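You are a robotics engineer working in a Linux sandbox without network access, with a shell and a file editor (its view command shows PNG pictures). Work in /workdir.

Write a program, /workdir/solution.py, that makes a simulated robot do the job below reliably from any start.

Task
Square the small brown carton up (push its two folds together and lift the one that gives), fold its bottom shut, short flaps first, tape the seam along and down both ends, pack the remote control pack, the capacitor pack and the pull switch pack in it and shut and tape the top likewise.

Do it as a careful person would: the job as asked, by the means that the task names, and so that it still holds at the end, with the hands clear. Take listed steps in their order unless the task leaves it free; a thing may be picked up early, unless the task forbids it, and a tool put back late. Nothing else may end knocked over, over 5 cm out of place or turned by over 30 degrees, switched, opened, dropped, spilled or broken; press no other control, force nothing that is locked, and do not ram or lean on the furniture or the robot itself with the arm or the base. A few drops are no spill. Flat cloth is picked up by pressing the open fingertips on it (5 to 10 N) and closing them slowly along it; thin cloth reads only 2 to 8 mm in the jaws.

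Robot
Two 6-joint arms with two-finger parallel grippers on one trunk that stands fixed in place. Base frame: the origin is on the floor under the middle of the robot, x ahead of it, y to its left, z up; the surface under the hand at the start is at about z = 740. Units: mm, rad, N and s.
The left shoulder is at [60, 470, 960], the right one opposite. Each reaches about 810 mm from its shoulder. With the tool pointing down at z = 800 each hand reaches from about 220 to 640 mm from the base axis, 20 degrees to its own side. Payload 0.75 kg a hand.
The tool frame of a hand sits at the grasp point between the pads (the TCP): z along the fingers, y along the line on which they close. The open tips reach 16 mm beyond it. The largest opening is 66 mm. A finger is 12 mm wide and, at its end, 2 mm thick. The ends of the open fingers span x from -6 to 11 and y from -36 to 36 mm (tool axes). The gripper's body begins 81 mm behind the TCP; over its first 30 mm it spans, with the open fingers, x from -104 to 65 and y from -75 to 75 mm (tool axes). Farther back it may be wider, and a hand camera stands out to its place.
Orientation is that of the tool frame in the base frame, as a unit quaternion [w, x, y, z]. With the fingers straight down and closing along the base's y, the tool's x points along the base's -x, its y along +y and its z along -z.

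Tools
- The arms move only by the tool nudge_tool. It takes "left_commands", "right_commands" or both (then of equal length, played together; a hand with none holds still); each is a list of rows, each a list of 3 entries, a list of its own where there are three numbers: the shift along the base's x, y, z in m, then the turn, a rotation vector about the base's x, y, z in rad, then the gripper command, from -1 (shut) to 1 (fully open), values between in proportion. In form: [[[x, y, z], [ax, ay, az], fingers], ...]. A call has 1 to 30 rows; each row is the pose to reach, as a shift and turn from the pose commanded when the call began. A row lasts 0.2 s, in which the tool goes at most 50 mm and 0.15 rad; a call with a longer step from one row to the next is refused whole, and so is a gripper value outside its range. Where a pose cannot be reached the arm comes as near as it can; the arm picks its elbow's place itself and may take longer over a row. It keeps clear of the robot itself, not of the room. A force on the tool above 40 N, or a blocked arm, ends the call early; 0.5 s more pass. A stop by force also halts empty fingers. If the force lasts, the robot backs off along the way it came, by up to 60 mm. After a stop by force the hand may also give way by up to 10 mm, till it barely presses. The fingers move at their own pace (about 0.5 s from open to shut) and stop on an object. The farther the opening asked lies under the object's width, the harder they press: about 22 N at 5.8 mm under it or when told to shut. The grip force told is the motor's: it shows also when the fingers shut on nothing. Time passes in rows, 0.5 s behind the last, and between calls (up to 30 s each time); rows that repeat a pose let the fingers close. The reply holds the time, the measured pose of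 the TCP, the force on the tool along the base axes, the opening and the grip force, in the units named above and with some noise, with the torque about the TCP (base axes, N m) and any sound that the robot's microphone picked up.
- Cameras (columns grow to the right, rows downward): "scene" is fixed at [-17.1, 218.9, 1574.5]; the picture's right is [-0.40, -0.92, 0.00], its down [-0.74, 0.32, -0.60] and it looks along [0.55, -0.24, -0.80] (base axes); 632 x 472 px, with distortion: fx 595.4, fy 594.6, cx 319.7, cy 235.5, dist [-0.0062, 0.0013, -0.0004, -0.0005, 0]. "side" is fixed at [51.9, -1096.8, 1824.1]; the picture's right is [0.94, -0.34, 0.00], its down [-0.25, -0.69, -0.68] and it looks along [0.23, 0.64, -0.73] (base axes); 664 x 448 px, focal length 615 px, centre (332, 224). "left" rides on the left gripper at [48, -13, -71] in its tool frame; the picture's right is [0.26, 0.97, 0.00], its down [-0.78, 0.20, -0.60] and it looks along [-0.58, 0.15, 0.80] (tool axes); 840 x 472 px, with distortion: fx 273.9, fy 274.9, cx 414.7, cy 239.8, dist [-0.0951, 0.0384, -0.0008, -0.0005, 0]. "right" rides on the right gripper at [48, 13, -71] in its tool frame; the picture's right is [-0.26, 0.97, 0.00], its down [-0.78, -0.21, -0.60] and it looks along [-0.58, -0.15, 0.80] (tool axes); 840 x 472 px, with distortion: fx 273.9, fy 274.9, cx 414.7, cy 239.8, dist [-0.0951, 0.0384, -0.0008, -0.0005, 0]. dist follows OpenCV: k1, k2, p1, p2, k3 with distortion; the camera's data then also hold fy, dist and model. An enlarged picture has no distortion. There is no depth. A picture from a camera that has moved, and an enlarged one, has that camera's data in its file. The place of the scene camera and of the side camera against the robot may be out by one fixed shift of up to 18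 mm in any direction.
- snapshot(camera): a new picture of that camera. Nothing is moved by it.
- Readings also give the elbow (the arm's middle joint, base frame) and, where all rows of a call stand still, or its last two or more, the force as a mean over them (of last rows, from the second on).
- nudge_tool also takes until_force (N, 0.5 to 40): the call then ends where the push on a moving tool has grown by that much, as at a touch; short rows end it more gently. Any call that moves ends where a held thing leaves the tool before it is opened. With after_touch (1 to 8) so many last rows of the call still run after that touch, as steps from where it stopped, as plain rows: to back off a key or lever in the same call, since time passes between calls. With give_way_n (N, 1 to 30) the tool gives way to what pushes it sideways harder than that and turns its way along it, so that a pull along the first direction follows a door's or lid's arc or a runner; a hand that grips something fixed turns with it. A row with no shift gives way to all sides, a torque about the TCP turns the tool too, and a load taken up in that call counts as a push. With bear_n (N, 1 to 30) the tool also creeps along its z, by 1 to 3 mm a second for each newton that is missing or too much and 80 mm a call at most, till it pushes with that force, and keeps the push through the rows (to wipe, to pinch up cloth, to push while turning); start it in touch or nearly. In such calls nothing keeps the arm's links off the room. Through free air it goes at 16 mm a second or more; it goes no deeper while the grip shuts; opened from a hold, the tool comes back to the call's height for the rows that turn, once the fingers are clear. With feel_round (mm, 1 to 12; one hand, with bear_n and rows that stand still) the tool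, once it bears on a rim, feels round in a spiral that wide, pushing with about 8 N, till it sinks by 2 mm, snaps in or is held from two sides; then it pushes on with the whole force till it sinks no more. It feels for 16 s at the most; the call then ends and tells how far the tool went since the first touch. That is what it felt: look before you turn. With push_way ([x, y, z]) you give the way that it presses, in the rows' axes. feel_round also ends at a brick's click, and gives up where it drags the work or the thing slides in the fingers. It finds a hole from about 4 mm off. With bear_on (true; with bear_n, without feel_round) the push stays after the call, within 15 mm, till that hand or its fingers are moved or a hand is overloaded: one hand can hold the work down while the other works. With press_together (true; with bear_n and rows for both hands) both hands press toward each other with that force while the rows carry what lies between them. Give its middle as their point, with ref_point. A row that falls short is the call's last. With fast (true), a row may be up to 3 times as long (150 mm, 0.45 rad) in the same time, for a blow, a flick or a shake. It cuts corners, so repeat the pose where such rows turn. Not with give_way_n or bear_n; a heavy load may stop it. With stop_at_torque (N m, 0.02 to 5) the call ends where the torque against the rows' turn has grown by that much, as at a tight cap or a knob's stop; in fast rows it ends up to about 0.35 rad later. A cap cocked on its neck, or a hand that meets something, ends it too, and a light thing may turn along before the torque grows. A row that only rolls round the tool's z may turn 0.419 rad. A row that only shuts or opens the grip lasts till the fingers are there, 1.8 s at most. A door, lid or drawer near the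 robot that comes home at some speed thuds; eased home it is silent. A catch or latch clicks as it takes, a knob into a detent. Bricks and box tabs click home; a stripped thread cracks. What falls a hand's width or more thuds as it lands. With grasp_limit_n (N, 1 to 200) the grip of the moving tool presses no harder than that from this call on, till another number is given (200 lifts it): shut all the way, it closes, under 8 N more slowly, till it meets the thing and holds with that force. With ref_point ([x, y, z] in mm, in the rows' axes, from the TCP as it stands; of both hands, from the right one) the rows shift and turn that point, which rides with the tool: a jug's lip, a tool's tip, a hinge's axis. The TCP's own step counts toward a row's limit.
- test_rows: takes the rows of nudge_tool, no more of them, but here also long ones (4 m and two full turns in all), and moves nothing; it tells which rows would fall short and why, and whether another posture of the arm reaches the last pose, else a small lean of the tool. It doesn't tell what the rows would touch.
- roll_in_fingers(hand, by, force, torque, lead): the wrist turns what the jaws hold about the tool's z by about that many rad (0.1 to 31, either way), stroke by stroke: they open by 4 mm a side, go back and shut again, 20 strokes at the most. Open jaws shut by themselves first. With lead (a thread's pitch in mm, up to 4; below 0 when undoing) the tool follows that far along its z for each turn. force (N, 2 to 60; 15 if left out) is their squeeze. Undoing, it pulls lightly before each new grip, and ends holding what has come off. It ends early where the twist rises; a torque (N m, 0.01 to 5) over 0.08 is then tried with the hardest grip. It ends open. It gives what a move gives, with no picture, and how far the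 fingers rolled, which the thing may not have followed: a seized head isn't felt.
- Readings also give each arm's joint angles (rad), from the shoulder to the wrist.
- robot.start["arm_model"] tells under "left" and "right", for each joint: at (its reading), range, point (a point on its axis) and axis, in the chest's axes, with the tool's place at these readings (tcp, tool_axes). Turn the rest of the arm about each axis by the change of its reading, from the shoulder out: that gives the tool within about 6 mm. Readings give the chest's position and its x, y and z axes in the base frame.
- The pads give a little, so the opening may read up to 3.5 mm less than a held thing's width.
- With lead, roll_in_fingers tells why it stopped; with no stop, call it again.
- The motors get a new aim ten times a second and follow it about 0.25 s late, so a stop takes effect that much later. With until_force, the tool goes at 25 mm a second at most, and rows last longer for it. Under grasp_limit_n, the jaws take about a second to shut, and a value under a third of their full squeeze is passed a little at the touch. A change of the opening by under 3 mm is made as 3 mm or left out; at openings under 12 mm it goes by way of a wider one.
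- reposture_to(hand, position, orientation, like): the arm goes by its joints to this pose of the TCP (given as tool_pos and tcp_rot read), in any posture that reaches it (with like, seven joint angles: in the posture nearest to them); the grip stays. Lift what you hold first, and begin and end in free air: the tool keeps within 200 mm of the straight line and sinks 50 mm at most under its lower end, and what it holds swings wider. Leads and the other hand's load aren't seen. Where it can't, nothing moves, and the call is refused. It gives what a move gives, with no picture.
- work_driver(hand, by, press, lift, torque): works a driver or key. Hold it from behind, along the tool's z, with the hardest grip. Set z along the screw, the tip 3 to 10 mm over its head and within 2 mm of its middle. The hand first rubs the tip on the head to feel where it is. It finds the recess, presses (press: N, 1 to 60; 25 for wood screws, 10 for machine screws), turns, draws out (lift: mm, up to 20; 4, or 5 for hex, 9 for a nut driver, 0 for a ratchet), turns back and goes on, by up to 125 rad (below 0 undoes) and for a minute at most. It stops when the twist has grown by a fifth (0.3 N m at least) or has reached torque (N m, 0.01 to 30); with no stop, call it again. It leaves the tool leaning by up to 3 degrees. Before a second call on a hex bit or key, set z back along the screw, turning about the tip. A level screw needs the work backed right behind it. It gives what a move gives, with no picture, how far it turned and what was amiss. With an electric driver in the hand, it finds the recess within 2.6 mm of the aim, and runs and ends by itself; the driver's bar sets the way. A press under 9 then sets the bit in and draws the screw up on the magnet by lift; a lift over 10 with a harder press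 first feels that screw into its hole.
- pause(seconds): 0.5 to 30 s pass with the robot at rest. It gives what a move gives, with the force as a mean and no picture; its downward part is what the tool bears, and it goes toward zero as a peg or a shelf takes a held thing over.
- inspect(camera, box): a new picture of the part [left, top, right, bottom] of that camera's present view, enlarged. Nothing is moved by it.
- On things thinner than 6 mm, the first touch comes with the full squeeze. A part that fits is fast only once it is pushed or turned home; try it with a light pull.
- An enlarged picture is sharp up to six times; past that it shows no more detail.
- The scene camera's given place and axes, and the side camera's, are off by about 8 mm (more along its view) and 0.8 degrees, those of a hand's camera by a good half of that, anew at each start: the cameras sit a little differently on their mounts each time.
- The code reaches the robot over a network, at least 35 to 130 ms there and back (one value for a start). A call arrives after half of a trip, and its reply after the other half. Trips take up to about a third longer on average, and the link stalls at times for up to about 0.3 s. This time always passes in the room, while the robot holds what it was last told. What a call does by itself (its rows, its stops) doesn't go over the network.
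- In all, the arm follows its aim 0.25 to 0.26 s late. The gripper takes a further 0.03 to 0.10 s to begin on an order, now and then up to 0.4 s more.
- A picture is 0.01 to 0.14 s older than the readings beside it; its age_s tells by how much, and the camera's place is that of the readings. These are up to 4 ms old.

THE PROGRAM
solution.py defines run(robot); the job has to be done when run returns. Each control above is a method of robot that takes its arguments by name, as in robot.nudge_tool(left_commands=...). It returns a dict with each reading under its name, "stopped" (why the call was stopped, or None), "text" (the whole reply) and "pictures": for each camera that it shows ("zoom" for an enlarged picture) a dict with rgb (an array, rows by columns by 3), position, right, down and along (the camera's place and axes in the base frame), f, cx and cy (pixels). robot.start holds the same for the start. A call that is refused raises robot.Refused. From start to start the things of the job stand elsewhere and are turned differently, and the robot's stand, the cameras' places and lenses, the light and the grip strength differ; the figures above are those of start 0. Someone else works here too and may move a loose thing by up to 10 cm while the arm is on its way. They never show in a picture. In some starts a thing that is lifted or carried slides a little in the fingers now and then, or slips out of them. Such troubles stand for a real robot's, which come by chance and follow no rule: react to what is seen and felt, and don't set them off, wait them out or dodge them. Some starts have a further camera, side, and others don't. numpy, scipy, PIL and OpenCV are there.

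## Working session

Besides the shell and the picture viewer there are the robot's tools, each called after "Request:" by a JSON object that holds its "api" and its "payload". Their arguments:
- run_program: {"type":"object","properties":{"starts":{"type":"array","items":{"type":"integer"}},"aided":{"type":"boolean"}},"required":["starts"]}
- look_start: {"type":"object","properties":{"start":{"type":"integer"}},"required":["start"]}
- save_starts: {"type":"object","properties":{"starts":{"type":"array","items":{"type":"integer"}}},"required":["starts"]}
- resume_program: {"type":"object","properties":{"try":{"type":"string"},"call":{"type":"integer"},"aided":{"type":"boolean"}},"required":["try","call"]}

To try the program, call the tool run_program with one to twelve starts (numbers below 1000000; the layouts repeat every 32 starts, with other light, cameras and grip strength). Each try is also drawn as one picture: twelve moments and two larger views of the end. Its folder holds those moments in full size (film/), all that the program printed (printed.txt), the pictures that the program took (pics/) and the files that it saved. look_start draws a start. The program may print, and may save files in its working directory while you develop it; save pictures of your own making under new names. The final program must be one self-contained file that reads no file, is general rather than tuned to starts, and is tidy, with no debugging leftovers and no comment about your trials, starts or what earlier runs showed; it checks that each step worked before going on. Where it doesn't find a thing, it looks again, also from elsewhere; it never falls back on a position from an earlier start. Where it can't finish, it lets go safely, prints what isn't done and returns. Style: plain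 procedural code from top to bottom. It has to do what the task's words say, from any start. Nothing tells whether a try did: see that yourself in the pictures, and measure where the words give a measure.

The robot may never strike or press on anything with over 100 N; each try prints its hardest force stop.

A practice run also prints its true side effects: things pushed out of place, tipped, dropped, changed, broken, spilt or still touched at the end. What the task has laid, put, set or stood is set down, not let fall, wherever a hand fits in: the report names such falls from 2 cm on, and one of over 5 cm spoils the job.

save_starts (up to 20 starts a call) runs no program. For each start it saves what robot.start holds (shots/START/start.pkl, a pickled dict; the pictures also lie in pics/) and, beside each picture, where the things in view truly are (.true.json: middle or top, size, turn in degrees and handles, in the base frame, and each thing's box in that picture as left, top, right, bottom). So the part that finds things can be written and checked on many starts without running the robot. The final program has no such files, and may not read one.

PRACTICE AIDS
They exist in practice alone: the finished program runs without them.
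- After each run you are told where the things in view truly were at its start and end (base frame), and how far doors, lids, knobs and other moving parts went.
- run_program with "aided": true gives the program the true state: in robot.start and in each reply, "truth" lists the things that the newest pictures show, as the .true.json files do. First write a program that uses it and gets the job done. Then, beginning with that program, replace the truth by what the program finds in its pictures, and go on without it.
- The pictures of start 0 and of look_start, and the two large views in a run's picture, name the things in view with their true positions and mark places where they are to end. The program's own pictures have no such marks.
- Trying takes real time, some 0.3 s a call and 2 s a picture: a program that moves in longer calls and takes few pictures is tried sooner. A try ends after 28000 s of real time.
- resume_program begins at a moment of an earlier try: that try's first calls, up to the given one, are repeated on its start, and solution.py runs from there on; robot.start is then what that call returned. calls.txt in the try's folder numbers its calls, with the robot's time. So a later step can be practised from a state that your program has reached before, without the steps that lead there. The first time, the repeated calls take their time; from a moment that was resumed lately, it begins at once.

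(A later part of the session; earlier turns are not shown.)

```bash
cd /workdir && ls dev tools && wc -l dev/*.py
```

```text
dev:
boxlib.py
cam.py
e1.py
e10.py
e11.py
e12.py
e13.py
e14.py
e15.py
e16.py
e17.py
e18.py
e19.py
e2.py
e20.py
e21.py
e22.py
e23.py
e24.py
e25.py
e26.py
e27.py
e28.py
e29.py
e3.py
e30.py
e31.py
e32.py
e33.py
e34.py
e35.py
e36.py
e37.py
e38.py
e3b.py
e4.py
e5.py
e6.py
e7.py
e8.py
e9.py
fill.py
gunlib.py
kin.py
lib0.py
lib1.py
steps.py
sysid.py
turn.py

tools:
body.py
dry.py
env.py
last.sh
mk.sh
mont.py
res.sh
summ.py
    7 dev/boxlib.py
   19 dev/cam.py
   20 dev/e1.py
   19 dev/e10.py
   23 dev/e11.py
   18 dev/e12.py
   20 dev/e13.py
   13 dev/e14.py
   22 dev/e15.py
   37 dev/e16.py
   24 dev/e17.py
   16 dev/e18.py
   15 dev/e19.py
   14 dev/e2.py
   20 dev/e20.py
   11 dev/e21.py
   16 dev/e22.py
    5 dev/e23.py
   12 dev/e24.py
   12 dev/e25.py
   11 dev/e26.py
   13 dev/e27.py
   13 dev/e28.py
   11 dev/e29.py
   18 dev/e3.py
    6 dev/e30.py
   16 dev/e31.py
   12 dev/e32.py
    9 dev/e33.py
   10 dev/e34.py
   11 dev/e35.py
    9 dev/e36.py
   15 dev/e37.py
    6 dev/e38.py
   15 dev/e3b.py
   19 dev/e4.py
    9 dev/e5.py
   22 dev/e6.py
   10 dev/e7.py
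   23 dev/e8.py
   32 dev/e9.py
  102 dev/fill.py
   25 dev/gunlib.py
   30 dev/kin.py
  112 dev/lib0.py
  154 dev/lib1.py
   90 dev/steps.py
   15 dev/sysid.py
   40 dev/turn.py
 1201 total
```

```bash
cd /workdir && cat dev/lib0.py dev/kin.py dev/cam.py dev/lib1.py
```

```text
import time, builtins
import numpy as np
import cv2
from scipy.spatial.transform import Rotation as Rot

LOG = open('log.txt', 'w')
def print(*a, **k):
    builtins.print(*a, file=LOG, flush=True)
HANDS = ('left', 'right')
S = {}
def V(*a): return np.array(a, float)
def unit(v):
    v = np.asarray(v, float); return v / np.linalg.norm(v)
def rv(v): return Rot.from_rotvec(np.asarray(v, float)).as_matrix()
def logr(R): return Rot.from_matrix(R).as_rotvec()
def rz(d): return rv([0, 0, np.radians(d)])
def ry(d): return rv([0, np.radians(d), 0])
def rx(d): return rv([np.radians(d), 0, 0])
def qR(q): return Rot.from_quat([q[1], q[2], q[3], q[0]]).as_matrix()
def Rq(R):
    x, y, z, w = Rot.from_matrix(R).as_quat(); return [float(w), float(x), float(y), float(z)]
def frame(z, y):
    z = unit(z); y = np.asarray(y, float); y = unit(y - z * (y @ z))
    return np.column_stack([np.cross(y, z), y, z])
DOWN = frame([0, 0, -1], [0, 1, 0])
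def f1(v): return np.round(np.asarray(v, float), 1).tolist()

def take(r):
    if 'truth' in r:
        for t in r['truth']: S['T'][t['name'].replace('small brown carton', 'c').replace(' flap', '')] = t
        S['seen'] = [t['name'].replace('small brown carton', 'c').replace(' flap', '') for t in r['truth']]
    if 'left_tool_pos' in r:
        S['r'] = r
        for h in HANDS:
            S[h]['p'] = np.array(r[h + '_tool_pos']); S[h]['R'] = qR(r[h + '_tcp_rot'])
            S[h]['F'] = np.array(r[h + '_force']); S[h]['w'] = r[h + '_opening']; S[h]['q'] = np.array(r[h + '_joint angles'])
    return r
def init(robot, cmd=None):
    S['robot'] = robot; S['T'] = {}; S['n'] = 0; S['t0'] = time.time()
    for h in HANDS: S[h] = {}
    take(robot.start)
    for h in HANDS:
        S[h]['cp'] = S[h]['p'].copy(); S[h]['cR'] = S[h]['R'].copy(); S[h]['g'] = 1.0 if S[h]['w'] > 60 else -1.0
    if cmd:
        for h in HANDS:
            S[h]['cp'] = V(*cmd[h][0]); S[h]['cR'] = qR(cmd[h][1]); S[h]['g'] = cmd[h][2]
def mark(name=''):
    print('MARK', name, 'call', S['n'], {h: (np.round(S[h]['cp'], 2).tolist(), np.round(Rq(S[h]['cR']), 5).tolist(), S[h]['g']) for h in HANDS})
def call(name, **k):
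    r = getattr(S['robot'], name)(**k); S['n'] += 1
    return take(r)
def play(rows, **k):
    """rows: dict hand -> list of (p, R, g)."""
    n = len(next(iter(rows.values())))
    for i in range(0, n, 30):
        a = {}
        for h, rr in rows.items():
            a[h + '_commands'] = [[((p - S[h]['cp']) / 1000).tolist(), logr(R @ S[h]['cR'].T).tolist(), float(g)] for p, R, g in rr[i:i + 30]]
        r = call('nudge_tool', **a, **k)
        for h, rr in rows.items():
            p, R, g = rr[i:i + 30][-1]; S[h]['cp'], S[h]['cR'], S[h]['g'] = p.copy(), R.copy(), g
        extra = [l for l in r['text'].split('\n') if not l.startswith(('left_', 'right_', 'chest', 'clock', 'left joints', 'right joints'))]
        if extra: print('   TEXT', str(extra)[:260])
        if r['stopped']:
            for h in rows: S[h]['cp'], S[h]['cR'] = S[h]['p'].copy(), S[h]['R'].copy()
            return r
    return r
def path(**k):
    """path(left=[(p,R,g),...], right=[...], step=mm per row)"""
    step = k.pop('step', 35); astep = k.pop('astep', 0.12); hold = k.pop('hold', 0)
    way = {h: k.pop(h) for h in HANDS if h in k}
    cur = {h: (S[h]['cp'], S[h]['cR'], S[h]['g']) for h in way}
    rows = {h: [] for h in way}
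    for i in range(len(next(iter(way.values())))):
        tg = {h: tuple(c if w is None else w for c, w in zip(cur[h], way[h][i])) for h in way}
        tg = {h: (np.asarray(t[0], float), t[1], t[2]) for h, t in tg.items()}
        n = max(1, *[int(np.ceil(max(np.linalg.norm(tg[h][0] - cur[h][0]) / step, np.linalg.norm(logr(tg[h][1] @ cur[h][1].T)) / astep) - 1e-6)) for h in way])
        for h in way:
            d = logr(tg[h][1] @ cur[h][1].T)
            for j in range(1, n + 1):
                rows[h].append((cur[h][0] + (tg[h][0] - cur[h][0]) * j / n, rv(d * j / n) @ cur[h][1], tg[h][2]))
        cur = tg
    for h in way: rows[h] += [rows[h][-1]] * hold
    return play(rows, **k)
def go(h, p=None, R=None, g=None, **k): return path(**{h: [(p, R, g)]}, **k)
def by(h, d, **k): return go(h, S[h]['cp'] + V(*d), **k)
def settle(h, p, R=None, n=2, **k):
    for i in range(n):
        e = np.asarray(p) - S[h]['p']
        Rn = None if R is None else R @ S[h]['R'].T @ S[h]['cR']
        if np.linalg.norm(e) < 1.5: break
        go(h, S[h]['cp'] + e, Rn, **k)
def snap(c): return call('snapshot', camera=c)['pictures'][c]
def zoom(c, box): return call('inspect', camera=c, box=[int(b) for b in box])['pictures']['zoom']
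def proj(cam, P):
    d = np.asarray(P, float) - cam['position']
    return V(cam['cx'] + cam['f'] * (d @ cam['right']) / (d @ cam['along']), cam['cy'] + cam['f'] * (d @ cam['down']) / (d @ cam['along']))
def look(c, P, size=300):
    cam = S['cams'][c]; u = proj(cam, P); s = size / 2 * cam['f'] / ((np.asarray(P) - cam['position']) @ cam['along'])
    H, W = cam['rgb'].shape[:2]
    return zoom(c, [max(0, u[0] - s * 1.33), max(0, u[1] - s), min(W, u[0] + s * 1.33), min(H, u[1] + s)])
def cams():
    S['cams'] = {c: (S['robot'].start['pictures'][c] if c in S['robot'].start.get('pictures', {}) and c in ('scene', 'side') else snap(c)) for c in ('scene', 'side')}
def st(tag='', hands=HANDS):
    print(f"[{S['n']}] t={S['r']['clock']:.0f} rt={time.time()-S['t0']:.0f} {tag}", *[f"{h[0].upper()} p{f1(S[h]['p'])} e{f1(S[h]['p']-S[h]['cp'])} a{f1(np.degrees(logr(S[h]['R']@S[h]['cR'].T)))} F{f1(S[h]['F'])} w{S[h]['w']}" for h in hands])
def tr():
    T = S['T']; o = []
    for n in S.get('show', ('c',)):
        if n in T: o.append(f"{n}{'' if n in S['seen'] else '?'} {[int(x) for x in T[n]['centre']]} y{T[n]['yaw']:.0f} t{T[n]['tilt']:.0f}")
    for n in ('c right wall', 'c left wall', 'c back wall', 'c left bottom', 'c right bottom', 'c front bottom', 'c back bottom', 'c left top', 'c right top', 'c front top', 'c back top'):
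        if n in T: o.append(''.join(w[0] for w in n.split()[1:]).upper() + f"{'' if n in S['seen'] else '?'}={T[n]['now']:.0f}")
    print('      ', ' '.join(o))
SHOULDER = {'left': V(60, 470, 960), 'right': V(60, -470, 960)}
MIRROR = {'left': V(-1, 1, 1, -1, 1, -1), 'right': V(1, 1, 1, 1, 1, 1)}
UPPER, BEND, FORE, WRIST = 305.9, 0.196, 300.0, 199.7
QLO, QHI = V(-3.054, -1.815, 0.035, -3.054, -1.832, -3.054), V(3.054, 1.221, 3.106, 3.054, 2.199, 3.054)
def six(h, q): return np.asarray(q)[[0, 1, 3, 4, 5, 6]] * MIRROR[h]
def Rz(a):
    c, s = np.cos(a), np.sin(a); return np.array([[c, -s, 0], [s, c, 0], [0, 0, 1.0]])
def Ry(a):
    c, s = np.cos(a), np.sin(a); return np.array([[c, 0, s], [0, 1.0, 0], [-s, 0, c]])
def fk(h, a, full=False):
    R1 = Rz(a[0]); s = SHOULDER[h]
    e = s + R1 @ Ry(a[1] + BEND)[:, 2] * UPPER
    R3 = R1 @ Ry(a[1] + a[2]); w = e + R3[:, 2] * FORE
    R4 = R3 @ Rz(a[3]); R = R4 @ Ry(a[4]) @ Rz(a[5]); p = w + R[:, 2] * WRIST
    if not full: return p, R
    axes = np.array([V(0, 0, 1), R1[:, 1], R1[:, 1], R3[:, 2], R4[:, 1], R[:, 2]]); pts = np.array([s, s, e, w, w, w])
    return p, R, np.vstack([np.cross(axes, p - pts).T, axes.T]), pts
def ik(h, p, R, near):
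    d = p - R[:, 2] * WRIST - SHOULDER[h]; D = np.linalg.norm(d)
    c = (D * D - UPPER ** 2 - FORE ** 2) / (2 * UPPER * FORE)
    el = np.arccos(np.clip(c, -1, 1))
    up = np.arctan2(np.hypot(d[0], d[1]), d[2]) - np.arctan2(FORE * np.sin(el), UPPER + FORE * np.cos(el))
    a1, a2, a3 = np.arctan2(d[1], d[0]), up - BEND, el + BEND
    M = (Rz(a1) @ Ry(a2 + a3)).T @ R
    best = None
    for sg in (1, -1):
        a = V(a1, a2, a3, np.arctan2(sg * M[1, 2], sg * M[0, 2]), sg * np.arccos(np.clip(M[2, 2], -1, 1)), np.arctan2(sg * M[2, 1], -sg * M[2, 0]))
        a[[3, 5]] = near[[3, 5]] + (a[[3, 5]] - near[[3, 5]] + np.pi) % (2 * np.pi) - np.pi
        if best is None or np.abs(a - near).sum() < np.abs(best - near).sum(): best = a
    return best, D
def project(cam, P):
    d = np.asarray(P, float) - cam['position']
    z = np.maximum(d @ cam['along'], 1.0); x, y = d @ cam['right'] / z, d @ cam['down'] / z
    if 'dist' in cam:
        k1, k2, p1, p2, _ = cam['dist']; r2 = np.minimum(x * x + y * y, 4.5); s = 1 + k1 * r2 + k2 * r2 * r2
        x, y = x * s + 2 * p1 * x * y + p2 * (r2 + 2 * x * x), y * s + p1 * (r2 + 2 * y * y) + 2 * p2 * x * y
    return np.stack([cam['cx'] + cam['f'] * x, cam['cy'] + cam.get('fy', cam['f']) * y], -1)
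def moved(cam, dp, dR, about):
    c = dict(cam); c['position'] = about + dR @ (cam['position'] - about) + dp
    for k in ('right', 'down', 'along'): c[k] = dR @ cam[k]
    return c
def sample(img, uv):
    uv = np.asarray(uv, np.float32); sh = uv.shape[:-1]; uv = uv.reshape(-1, 2); n = len(uv)
    pad = -n % 512; uv = np.vstack([uv, np.zeros((pad, 2), np.float32)]).reshape(-1, 512, 2)
    o = cv2.remap(img, uv[..., 0], uv[..., 1], cv2.INTER_LINEAR, borderMode=cv2.BORDER_REPLICATE)
    return o.reshape((-1,) + img.shape[2:])[:n].reshape(sh + img.shape[2:])
def ortho(cam, x0, x1, y0, y1, z, res=1.0):
    X, Y = np.meshgrid(np.arange(x1, x0, -res), np.arange(y1, y0, -res), indexing='ij')
    return sample(cam['rgb'], project(cam, np.stack([X, Y, np.full_like(X, z)], -1)))
DEAD = V(.0024, .0117, .0096, .0038, .0043, .0034)
def sag(h, a):
    p, R, J, pts = fk(h, a, True); lever = lambda d: np.cross(d, V(0, 0, -1e-6)) @ J[3:]
    return lever(pts[2] - pts[0]) * V(0, 23, 0, 0, 0, 0) + lever(pts[3] - pts) .diagonal() * V(0, 30.4, 28, 0, 0, 0) + lever(p - pts[3]) * V(0, 13.6, 12.5, 38, 18.3, 0)
KP = V(80, 280, 270, 70, 140, 10)
CAL = {24: dict(left=np.radians([0.66, -0.04, 0.23, -1.24, -0.19, -2.05]), right=np.radians([-0.8, -0.47, 0.72, 1.87, -0.85, -0.7])),
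       25: dict(left=np.radians([-1.59, 0.45, -0.71, 3.54, -0.46, -2.19]), right=np.radians([-0.11, 0.71, -0.85, -0.31, 1.27, 0.74]))}
X, Y, Z = V(1, 0, 0), V(0, 1, 0), V(0, 0, 1)
def tilt(d, deg, roll=0):
    """points down and along d; roll 0: jaws across d, big camera on the d side"""
    z = np.cos(np.radians(deg)) * V(0, 0, -1) + np.sin(np.radians(deg)) * unit(d)
    return frame(z, np.cross(Z, d)) @ rz(roll)
def az(deg): return rz(deg) @ X
def call(name, **k):
    r = getattr(S['robot'], name)(**k); S['n'] += 1
    if 'truth' in r:
        for t in r['truth']: S['T'][t['name'].replace('small brown carton', 'c').replace(' flap', '')] = t
        S['seen'] = [t['name'].replace('small brown carton', 'c').replace(' flap', '') for t in r['truth']]
    if 'left_tool_pos' in r: read(r)
    return r
def read(r):
    S['r'] = r
    for h in HANDS:
        s = S[h]; s['q'] = ik(h, V(*r[h + '_tool_pos']), qR(r[h + '_tcp_rot']), six(h, r[h + '_joint angles']))[0]
        if np.abs(s['q'] - six(h, r[h + '_joint angles'])).max() > .004: s['q'] = six(h, r[h + '_joint angles'])
        s['p'], s['R'] = fk(h, s['q'] + s['dq']); s['F'] = V(*r[h + '_force']); s['M'] = V(*r[h + '_moment']); s['w'] = r[h + '_opening']
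def init(robot, cal=None, resume=None):
    S.update(robot=robot, T={}, n=0, t0=time.time(), log=[])
    if resume:
        import pickle
        S.update(pickle.load(open(resume, 'rb')))
        if 'left_tool_pos' in robot.start: read(robot.start)
        return
    for t in robot.start['truth']: S['T'][t['name'].replace('small brown carton', 'c').replace(' flap', '')] = t
    S['seen'] = list(S['T'])
    for h in HANDS: S[h] = dict(dq=CAL[cal][h] if cal else np.zeros(6), g=1.0, play=np.zeros(6), bias=np.zeros(6), push=np.zeros(3))
    read(robot.start); cams()
    for h in HANDS: sync(h)
def mark(name):
    import pickle
    pickle.dump({k: S[k] for k in S if k not in ('robot', 't0', 'log')}, open(f'{name}.pkl', 'wb')); pickle.dump(S['log'], open('log.pkl', 'wb'))
    print('MARK', name, 'call', S['n'])
def lead(h, a, F):
    p, R, J, _ = fk(h, a, True); tau = np.zeros(6)
    for f, r in ((F, S[h].get('at', O)), (Z * S[h].get('load', 0), S[h].get('cg', O))): tau += J.T @ np.r_[f, np.cross(R @ r, f)]
    return tau / 1000 / KP
def play(rows, **k):
    """rows: hand -> list of (true joint angles, grip, push force)."""
    n = len(next(iter(rows.values()))); i = 0
    while i < n:
        args = {}; end = {}; m = min(30, n - i)
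        for h, rr in rows.items():
            s = S[h]; p0, R0 = s['cmd']; a0, pl = s['a'] + lead(h, s['a'], s['push']), s['play']; out = []; last = s['cmd']
            for a, g, F in rr[i:i + m]:
                a1 = a + lead(h, a, F)
                pl = np.clip(pl + 4 * (a1 - a0), -DEAD, DEAD); a0 = a1
                ac = a1 - s['dq'] - sag(h, a) + pl + s['bias']
                p, R = fk(h, ac); d = p - last[0]; w = logr(R @ last[1].T); f = 3 if k.get('fast') else 1
                p = last[0] + d * min(1, 49.5 * f / (np.linalg.norm(d) + 1e-9)); R = rv(w * min(1, .148 * f / (np.linalg.norm(w) + 1e-9))) @ last[1]; last = (p, R)
                out.append([((p - p0) / 1000).tolist(), logr(R @ R0.T).tolist(), float(g)])
            args[h + '_commands'] = out; end[h] = dict(cmd=last, a=a, play=pl, g=g, push=F, ac=ac)
        r = call('nudge_tool', **args, **k); i += m
        for h in rows:
            S[h].update(end[h]); S[h]['cp'], S[h]['cR'] = fk(h, S[h]['a'])
            S['log'].append(dict(h=h, stop=r['stopped'], **{k: S[h][k] for k in ('q', 'ac', 'a', 'dq', 'play', 'bias', 'F', 'M', 'push')}))
        extra = [l for l in r['text'].split('\n') if not l.startswith(('left_', 'right_', 'chest', 'clock', 'left joints', 'right joints', 'stops so far'))]
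        if extra: print('   TEXT', str(extra)[:260])
        if r['stopped']:
            for h in rows: sync(h)
            return r
    return r
def sync(h):
    s = S[h]; q = s['q']; s['cmd'] = fk(h, q - sag(h, q)); s['a'] = q + s['dq']; s['cp'], s['cR'] = fk(h, s['a'])
    s.update(play=np.zeros(6), bias=np.zeros(6), push=np.zeros(3))
    call('reposture_to', hand=h, position=s['cmd'][0].tolist(), orientation=Rq(s['cmd'][1]), like=list(S['r'][h + '_joint angles']))
def check(h, a, D):
    if D > 604 or np.any(a < QLO) or np.any(a > QHI): print('   LIMIT', h, np.round(a, 2), round(D)); raise SystemExit
def path(step=30, astep=.11, hold=0, joint=False, qstep=None, **k):
    """path(left=[(p, R, g[, push]), ...], right=[...]); None keeps the value"""
    way = {h: k.pop(h) for h in HANDS if h in k}
    cur = {h: (S[h]['cp'], S[h]['cR'], S[h]['g'], S[h]['push']) for h in way}; a = {h: S[h]['a'] for h in way}
    rows = {h: [] for h in way}
    for i in range(len(next(iter(way.values())))):
        tg = {h: tuple(c if w is None else w for c, w in zip(cur[h], tuple(way[h][i]) + (None,) * 3)) for h in way}
        n = max(1, *[int(np.ceil(max(np.linalg.norm(tg[h][0] - cur[h][0]) / step, np.linalg.norm(logr(tg[h][1] @ cur[h][1].T)) / astep) - 1e-6)) for h in way])
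        if joint:
            b = {h: ik_free(h, tg[h][0], tg[h][1], a[h]) for h in way}
            for h in way:
                ps = [fk(h, a[h] + (b[h] - a[h]) * t) for t in np.linspace(0, 1, 11)]
                n = max(n, *[int(np.ceil(10 * max(np.linalg.norm(u[0] - v[0]) / step, np.linalg.norm(logr(u[1] @ v[1].T)) / astep))) for u, v in zip(ps, ps[1:])])
        for h in way:
            d = logr(tg[h][1] @ cur[h][1].T); a0 = a[h]
            for j in range(1, n + 1):
                if joint: a[h] = a0 + (b[h] - a0) * j / n
                else:
                    a[h], D = ik(h, cur[h][0] + (tg[h][0] - cur[h][0]) * j / n, rv(d * j / n) @ cur[h][1], a[h])
                    check(h, a[h], D)
                rows[h].append((a[h], tg[h][2], cur[h][3] + (tg[h][3] - cur[h][3]) * j / n))
        cur = tg
    if qstep:
        prev = {h: (S[h]['a'], S[h]['g'], S[h]['push']) for h in way}; fine = {h: [] for h in way}
        for i in range(len(rows[h])):
            m = max(1, *[int(np.ceil(np.abs(rows[h][i][0] - prev[h][0]).max() / qstep)) for h in way])
            for h in way:
                (a0, _, F0), (a1, g, F1) = prev[h], rows[h][i]; prev[h] = rows[h][i]
                fine[h] += [(a0 + (a1 - a0) * j / m, g, F0 + (F1 - F0) * j / m) for j in range(1, m + 1)]
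        rows = fine
    for h in way: rows[h] += [rows[h][-1]] * hold
    return play(rows, **k)
def ik_free(h, p, R, near):
    a, D = ik(h, p, R, near); c = []
    for b in (a, a + V(0, 0, 0, np.pi, -2 * a[4], np.pi)):
        b = b.copy(); b[[3, 5]] = (b[[3, 5]] + np.pi) % (2 * np.pi) - np.pi
        c.append((np.abs(b - near).sum() + 100 * (np.any(b < QLO + .05) or np.any(b > QHI - .05)) + 3 * max(0, abs(b[3]) - 1.6), b))
    a = min(c, key=lambda t: t[0])[1]; check(h, a, D)
    return a
def go(h, p=None, R=None, g=None, push=None, **k): return path(**{h: [(p, R, g, push)]}, **k)
def by(h, d, **k): return go(h, S[h]['cp'] + V(*d), **k)
def trim(*hs, n=1):
    for i in range(n):
        todo = [h for h in hs if np.linalg.norm(S[h]['p'] - S[h]['cp']) > 1.5]
        if not todo: return
        for h in todo:
            s = S[h]; e = s['a'] - s['dq'] - s['q']
            s['play'] = np.where(np.abs(e) > .002, np.sign(e) * DEAD * np.where(e * s['play'] > 0, 1, .7), s['play']); s['bias'] = s['bias'] + e * .7
        play({h: [(S[h]['a'], S[h]['g'], S[h]['push'])] for h in todo})
def st(tag='', hands=HANDS):
    print(f"[{S['n']}] t={S['r']['clock']:.0f} {tag}", *[f"{h[0].upper()} p{f1(S[h]['p'])} e{f1(S[h]['p']-S[h]['cp'])} F{np.round(S[h]['F']).astype(int).tolist()} w{S[h]['w']:.0f}" for h in hands])
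def true_cam(h, cam):
    p, R = fk(h, S[h]['q']); c = moved(cam, S[h]['p'] - p, S[h]['R'] @ R.T, p); return c
def aim(h, P, d, up, dist):
    """pose that puts the hand camera dist from P, looking along d, picture's top toward up"""
    sg = 1 if h == 'right' else -1
    al, dn = unit(V(-.58, -.15 * sg, .80)), unit(V(-.78, -.21 * sg, -.60))
    R = frame(d, -np.asarray(up, float)) @ frame(al, dn).T
    return P - unit(d) * dist - R @ V(48, 13 * sg, -71), R
sind = lambda d: np.sin(np.radians(d)); cosd = lambda d: np.cos(np.radians(d))
FRONT = V(-5.5, 0, 16); O = Z * 0
def corner(h): return S[h]['p'] + S[h]['R'] @ FRONT
def branch(h, p, R, flip):
    a, D = ik(h, p, R, np.zeros(6))
    if (a[4] < 0) != flip: a = a + V(0, 0, 0, np.pi, -2 * a[4], np.pi)
    a[[3, 5]] = (a[[3, 5]] + np.pi) % (2 * np.pi) - np.pi; check(h, a, D)
    return a
def jump(h, p, R, g=None, push=None, flip=False):
    s = S[h]; a = branch(h, p, R, flip)
    if globals().get('DRY'): return play({h: [(s['a'] + (a - s['a']) * t, s['g'] if g is None else g, O) for t in np.linspace(0, 1, 12)]})
    if g is not None and g != s['g']: go(h, g=g)
    pl = np.clip(4 * (a - s['a']), -DEAD, DEAD); ac = a - s['dq'] - sag(h, a) + pl; s['cmd'] = fk(h, ac)
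    call('reposture_to', hand=h, position=s['cmd'][0].tolist(), orientation=Rq(s['cmd'][1]), like=np.insert(ac * MIRROR[h], 2, 0).tolist())
    s.update(a=a, play=pl, bias=np.zeros(6), push=np.zeros(3)); s['cp'], s['cR'] = fk(h, a)
    if np.abs(s['q'] + s['dq'] - a).max() > .1: print('JUMP OFF', h, s['q'], a, S['r']['text']); raise SystemExit
def both(*ps, **k):
    l, r = zip(*ps); path(left=list(l), right=list(r), **k); st(); tr()
```

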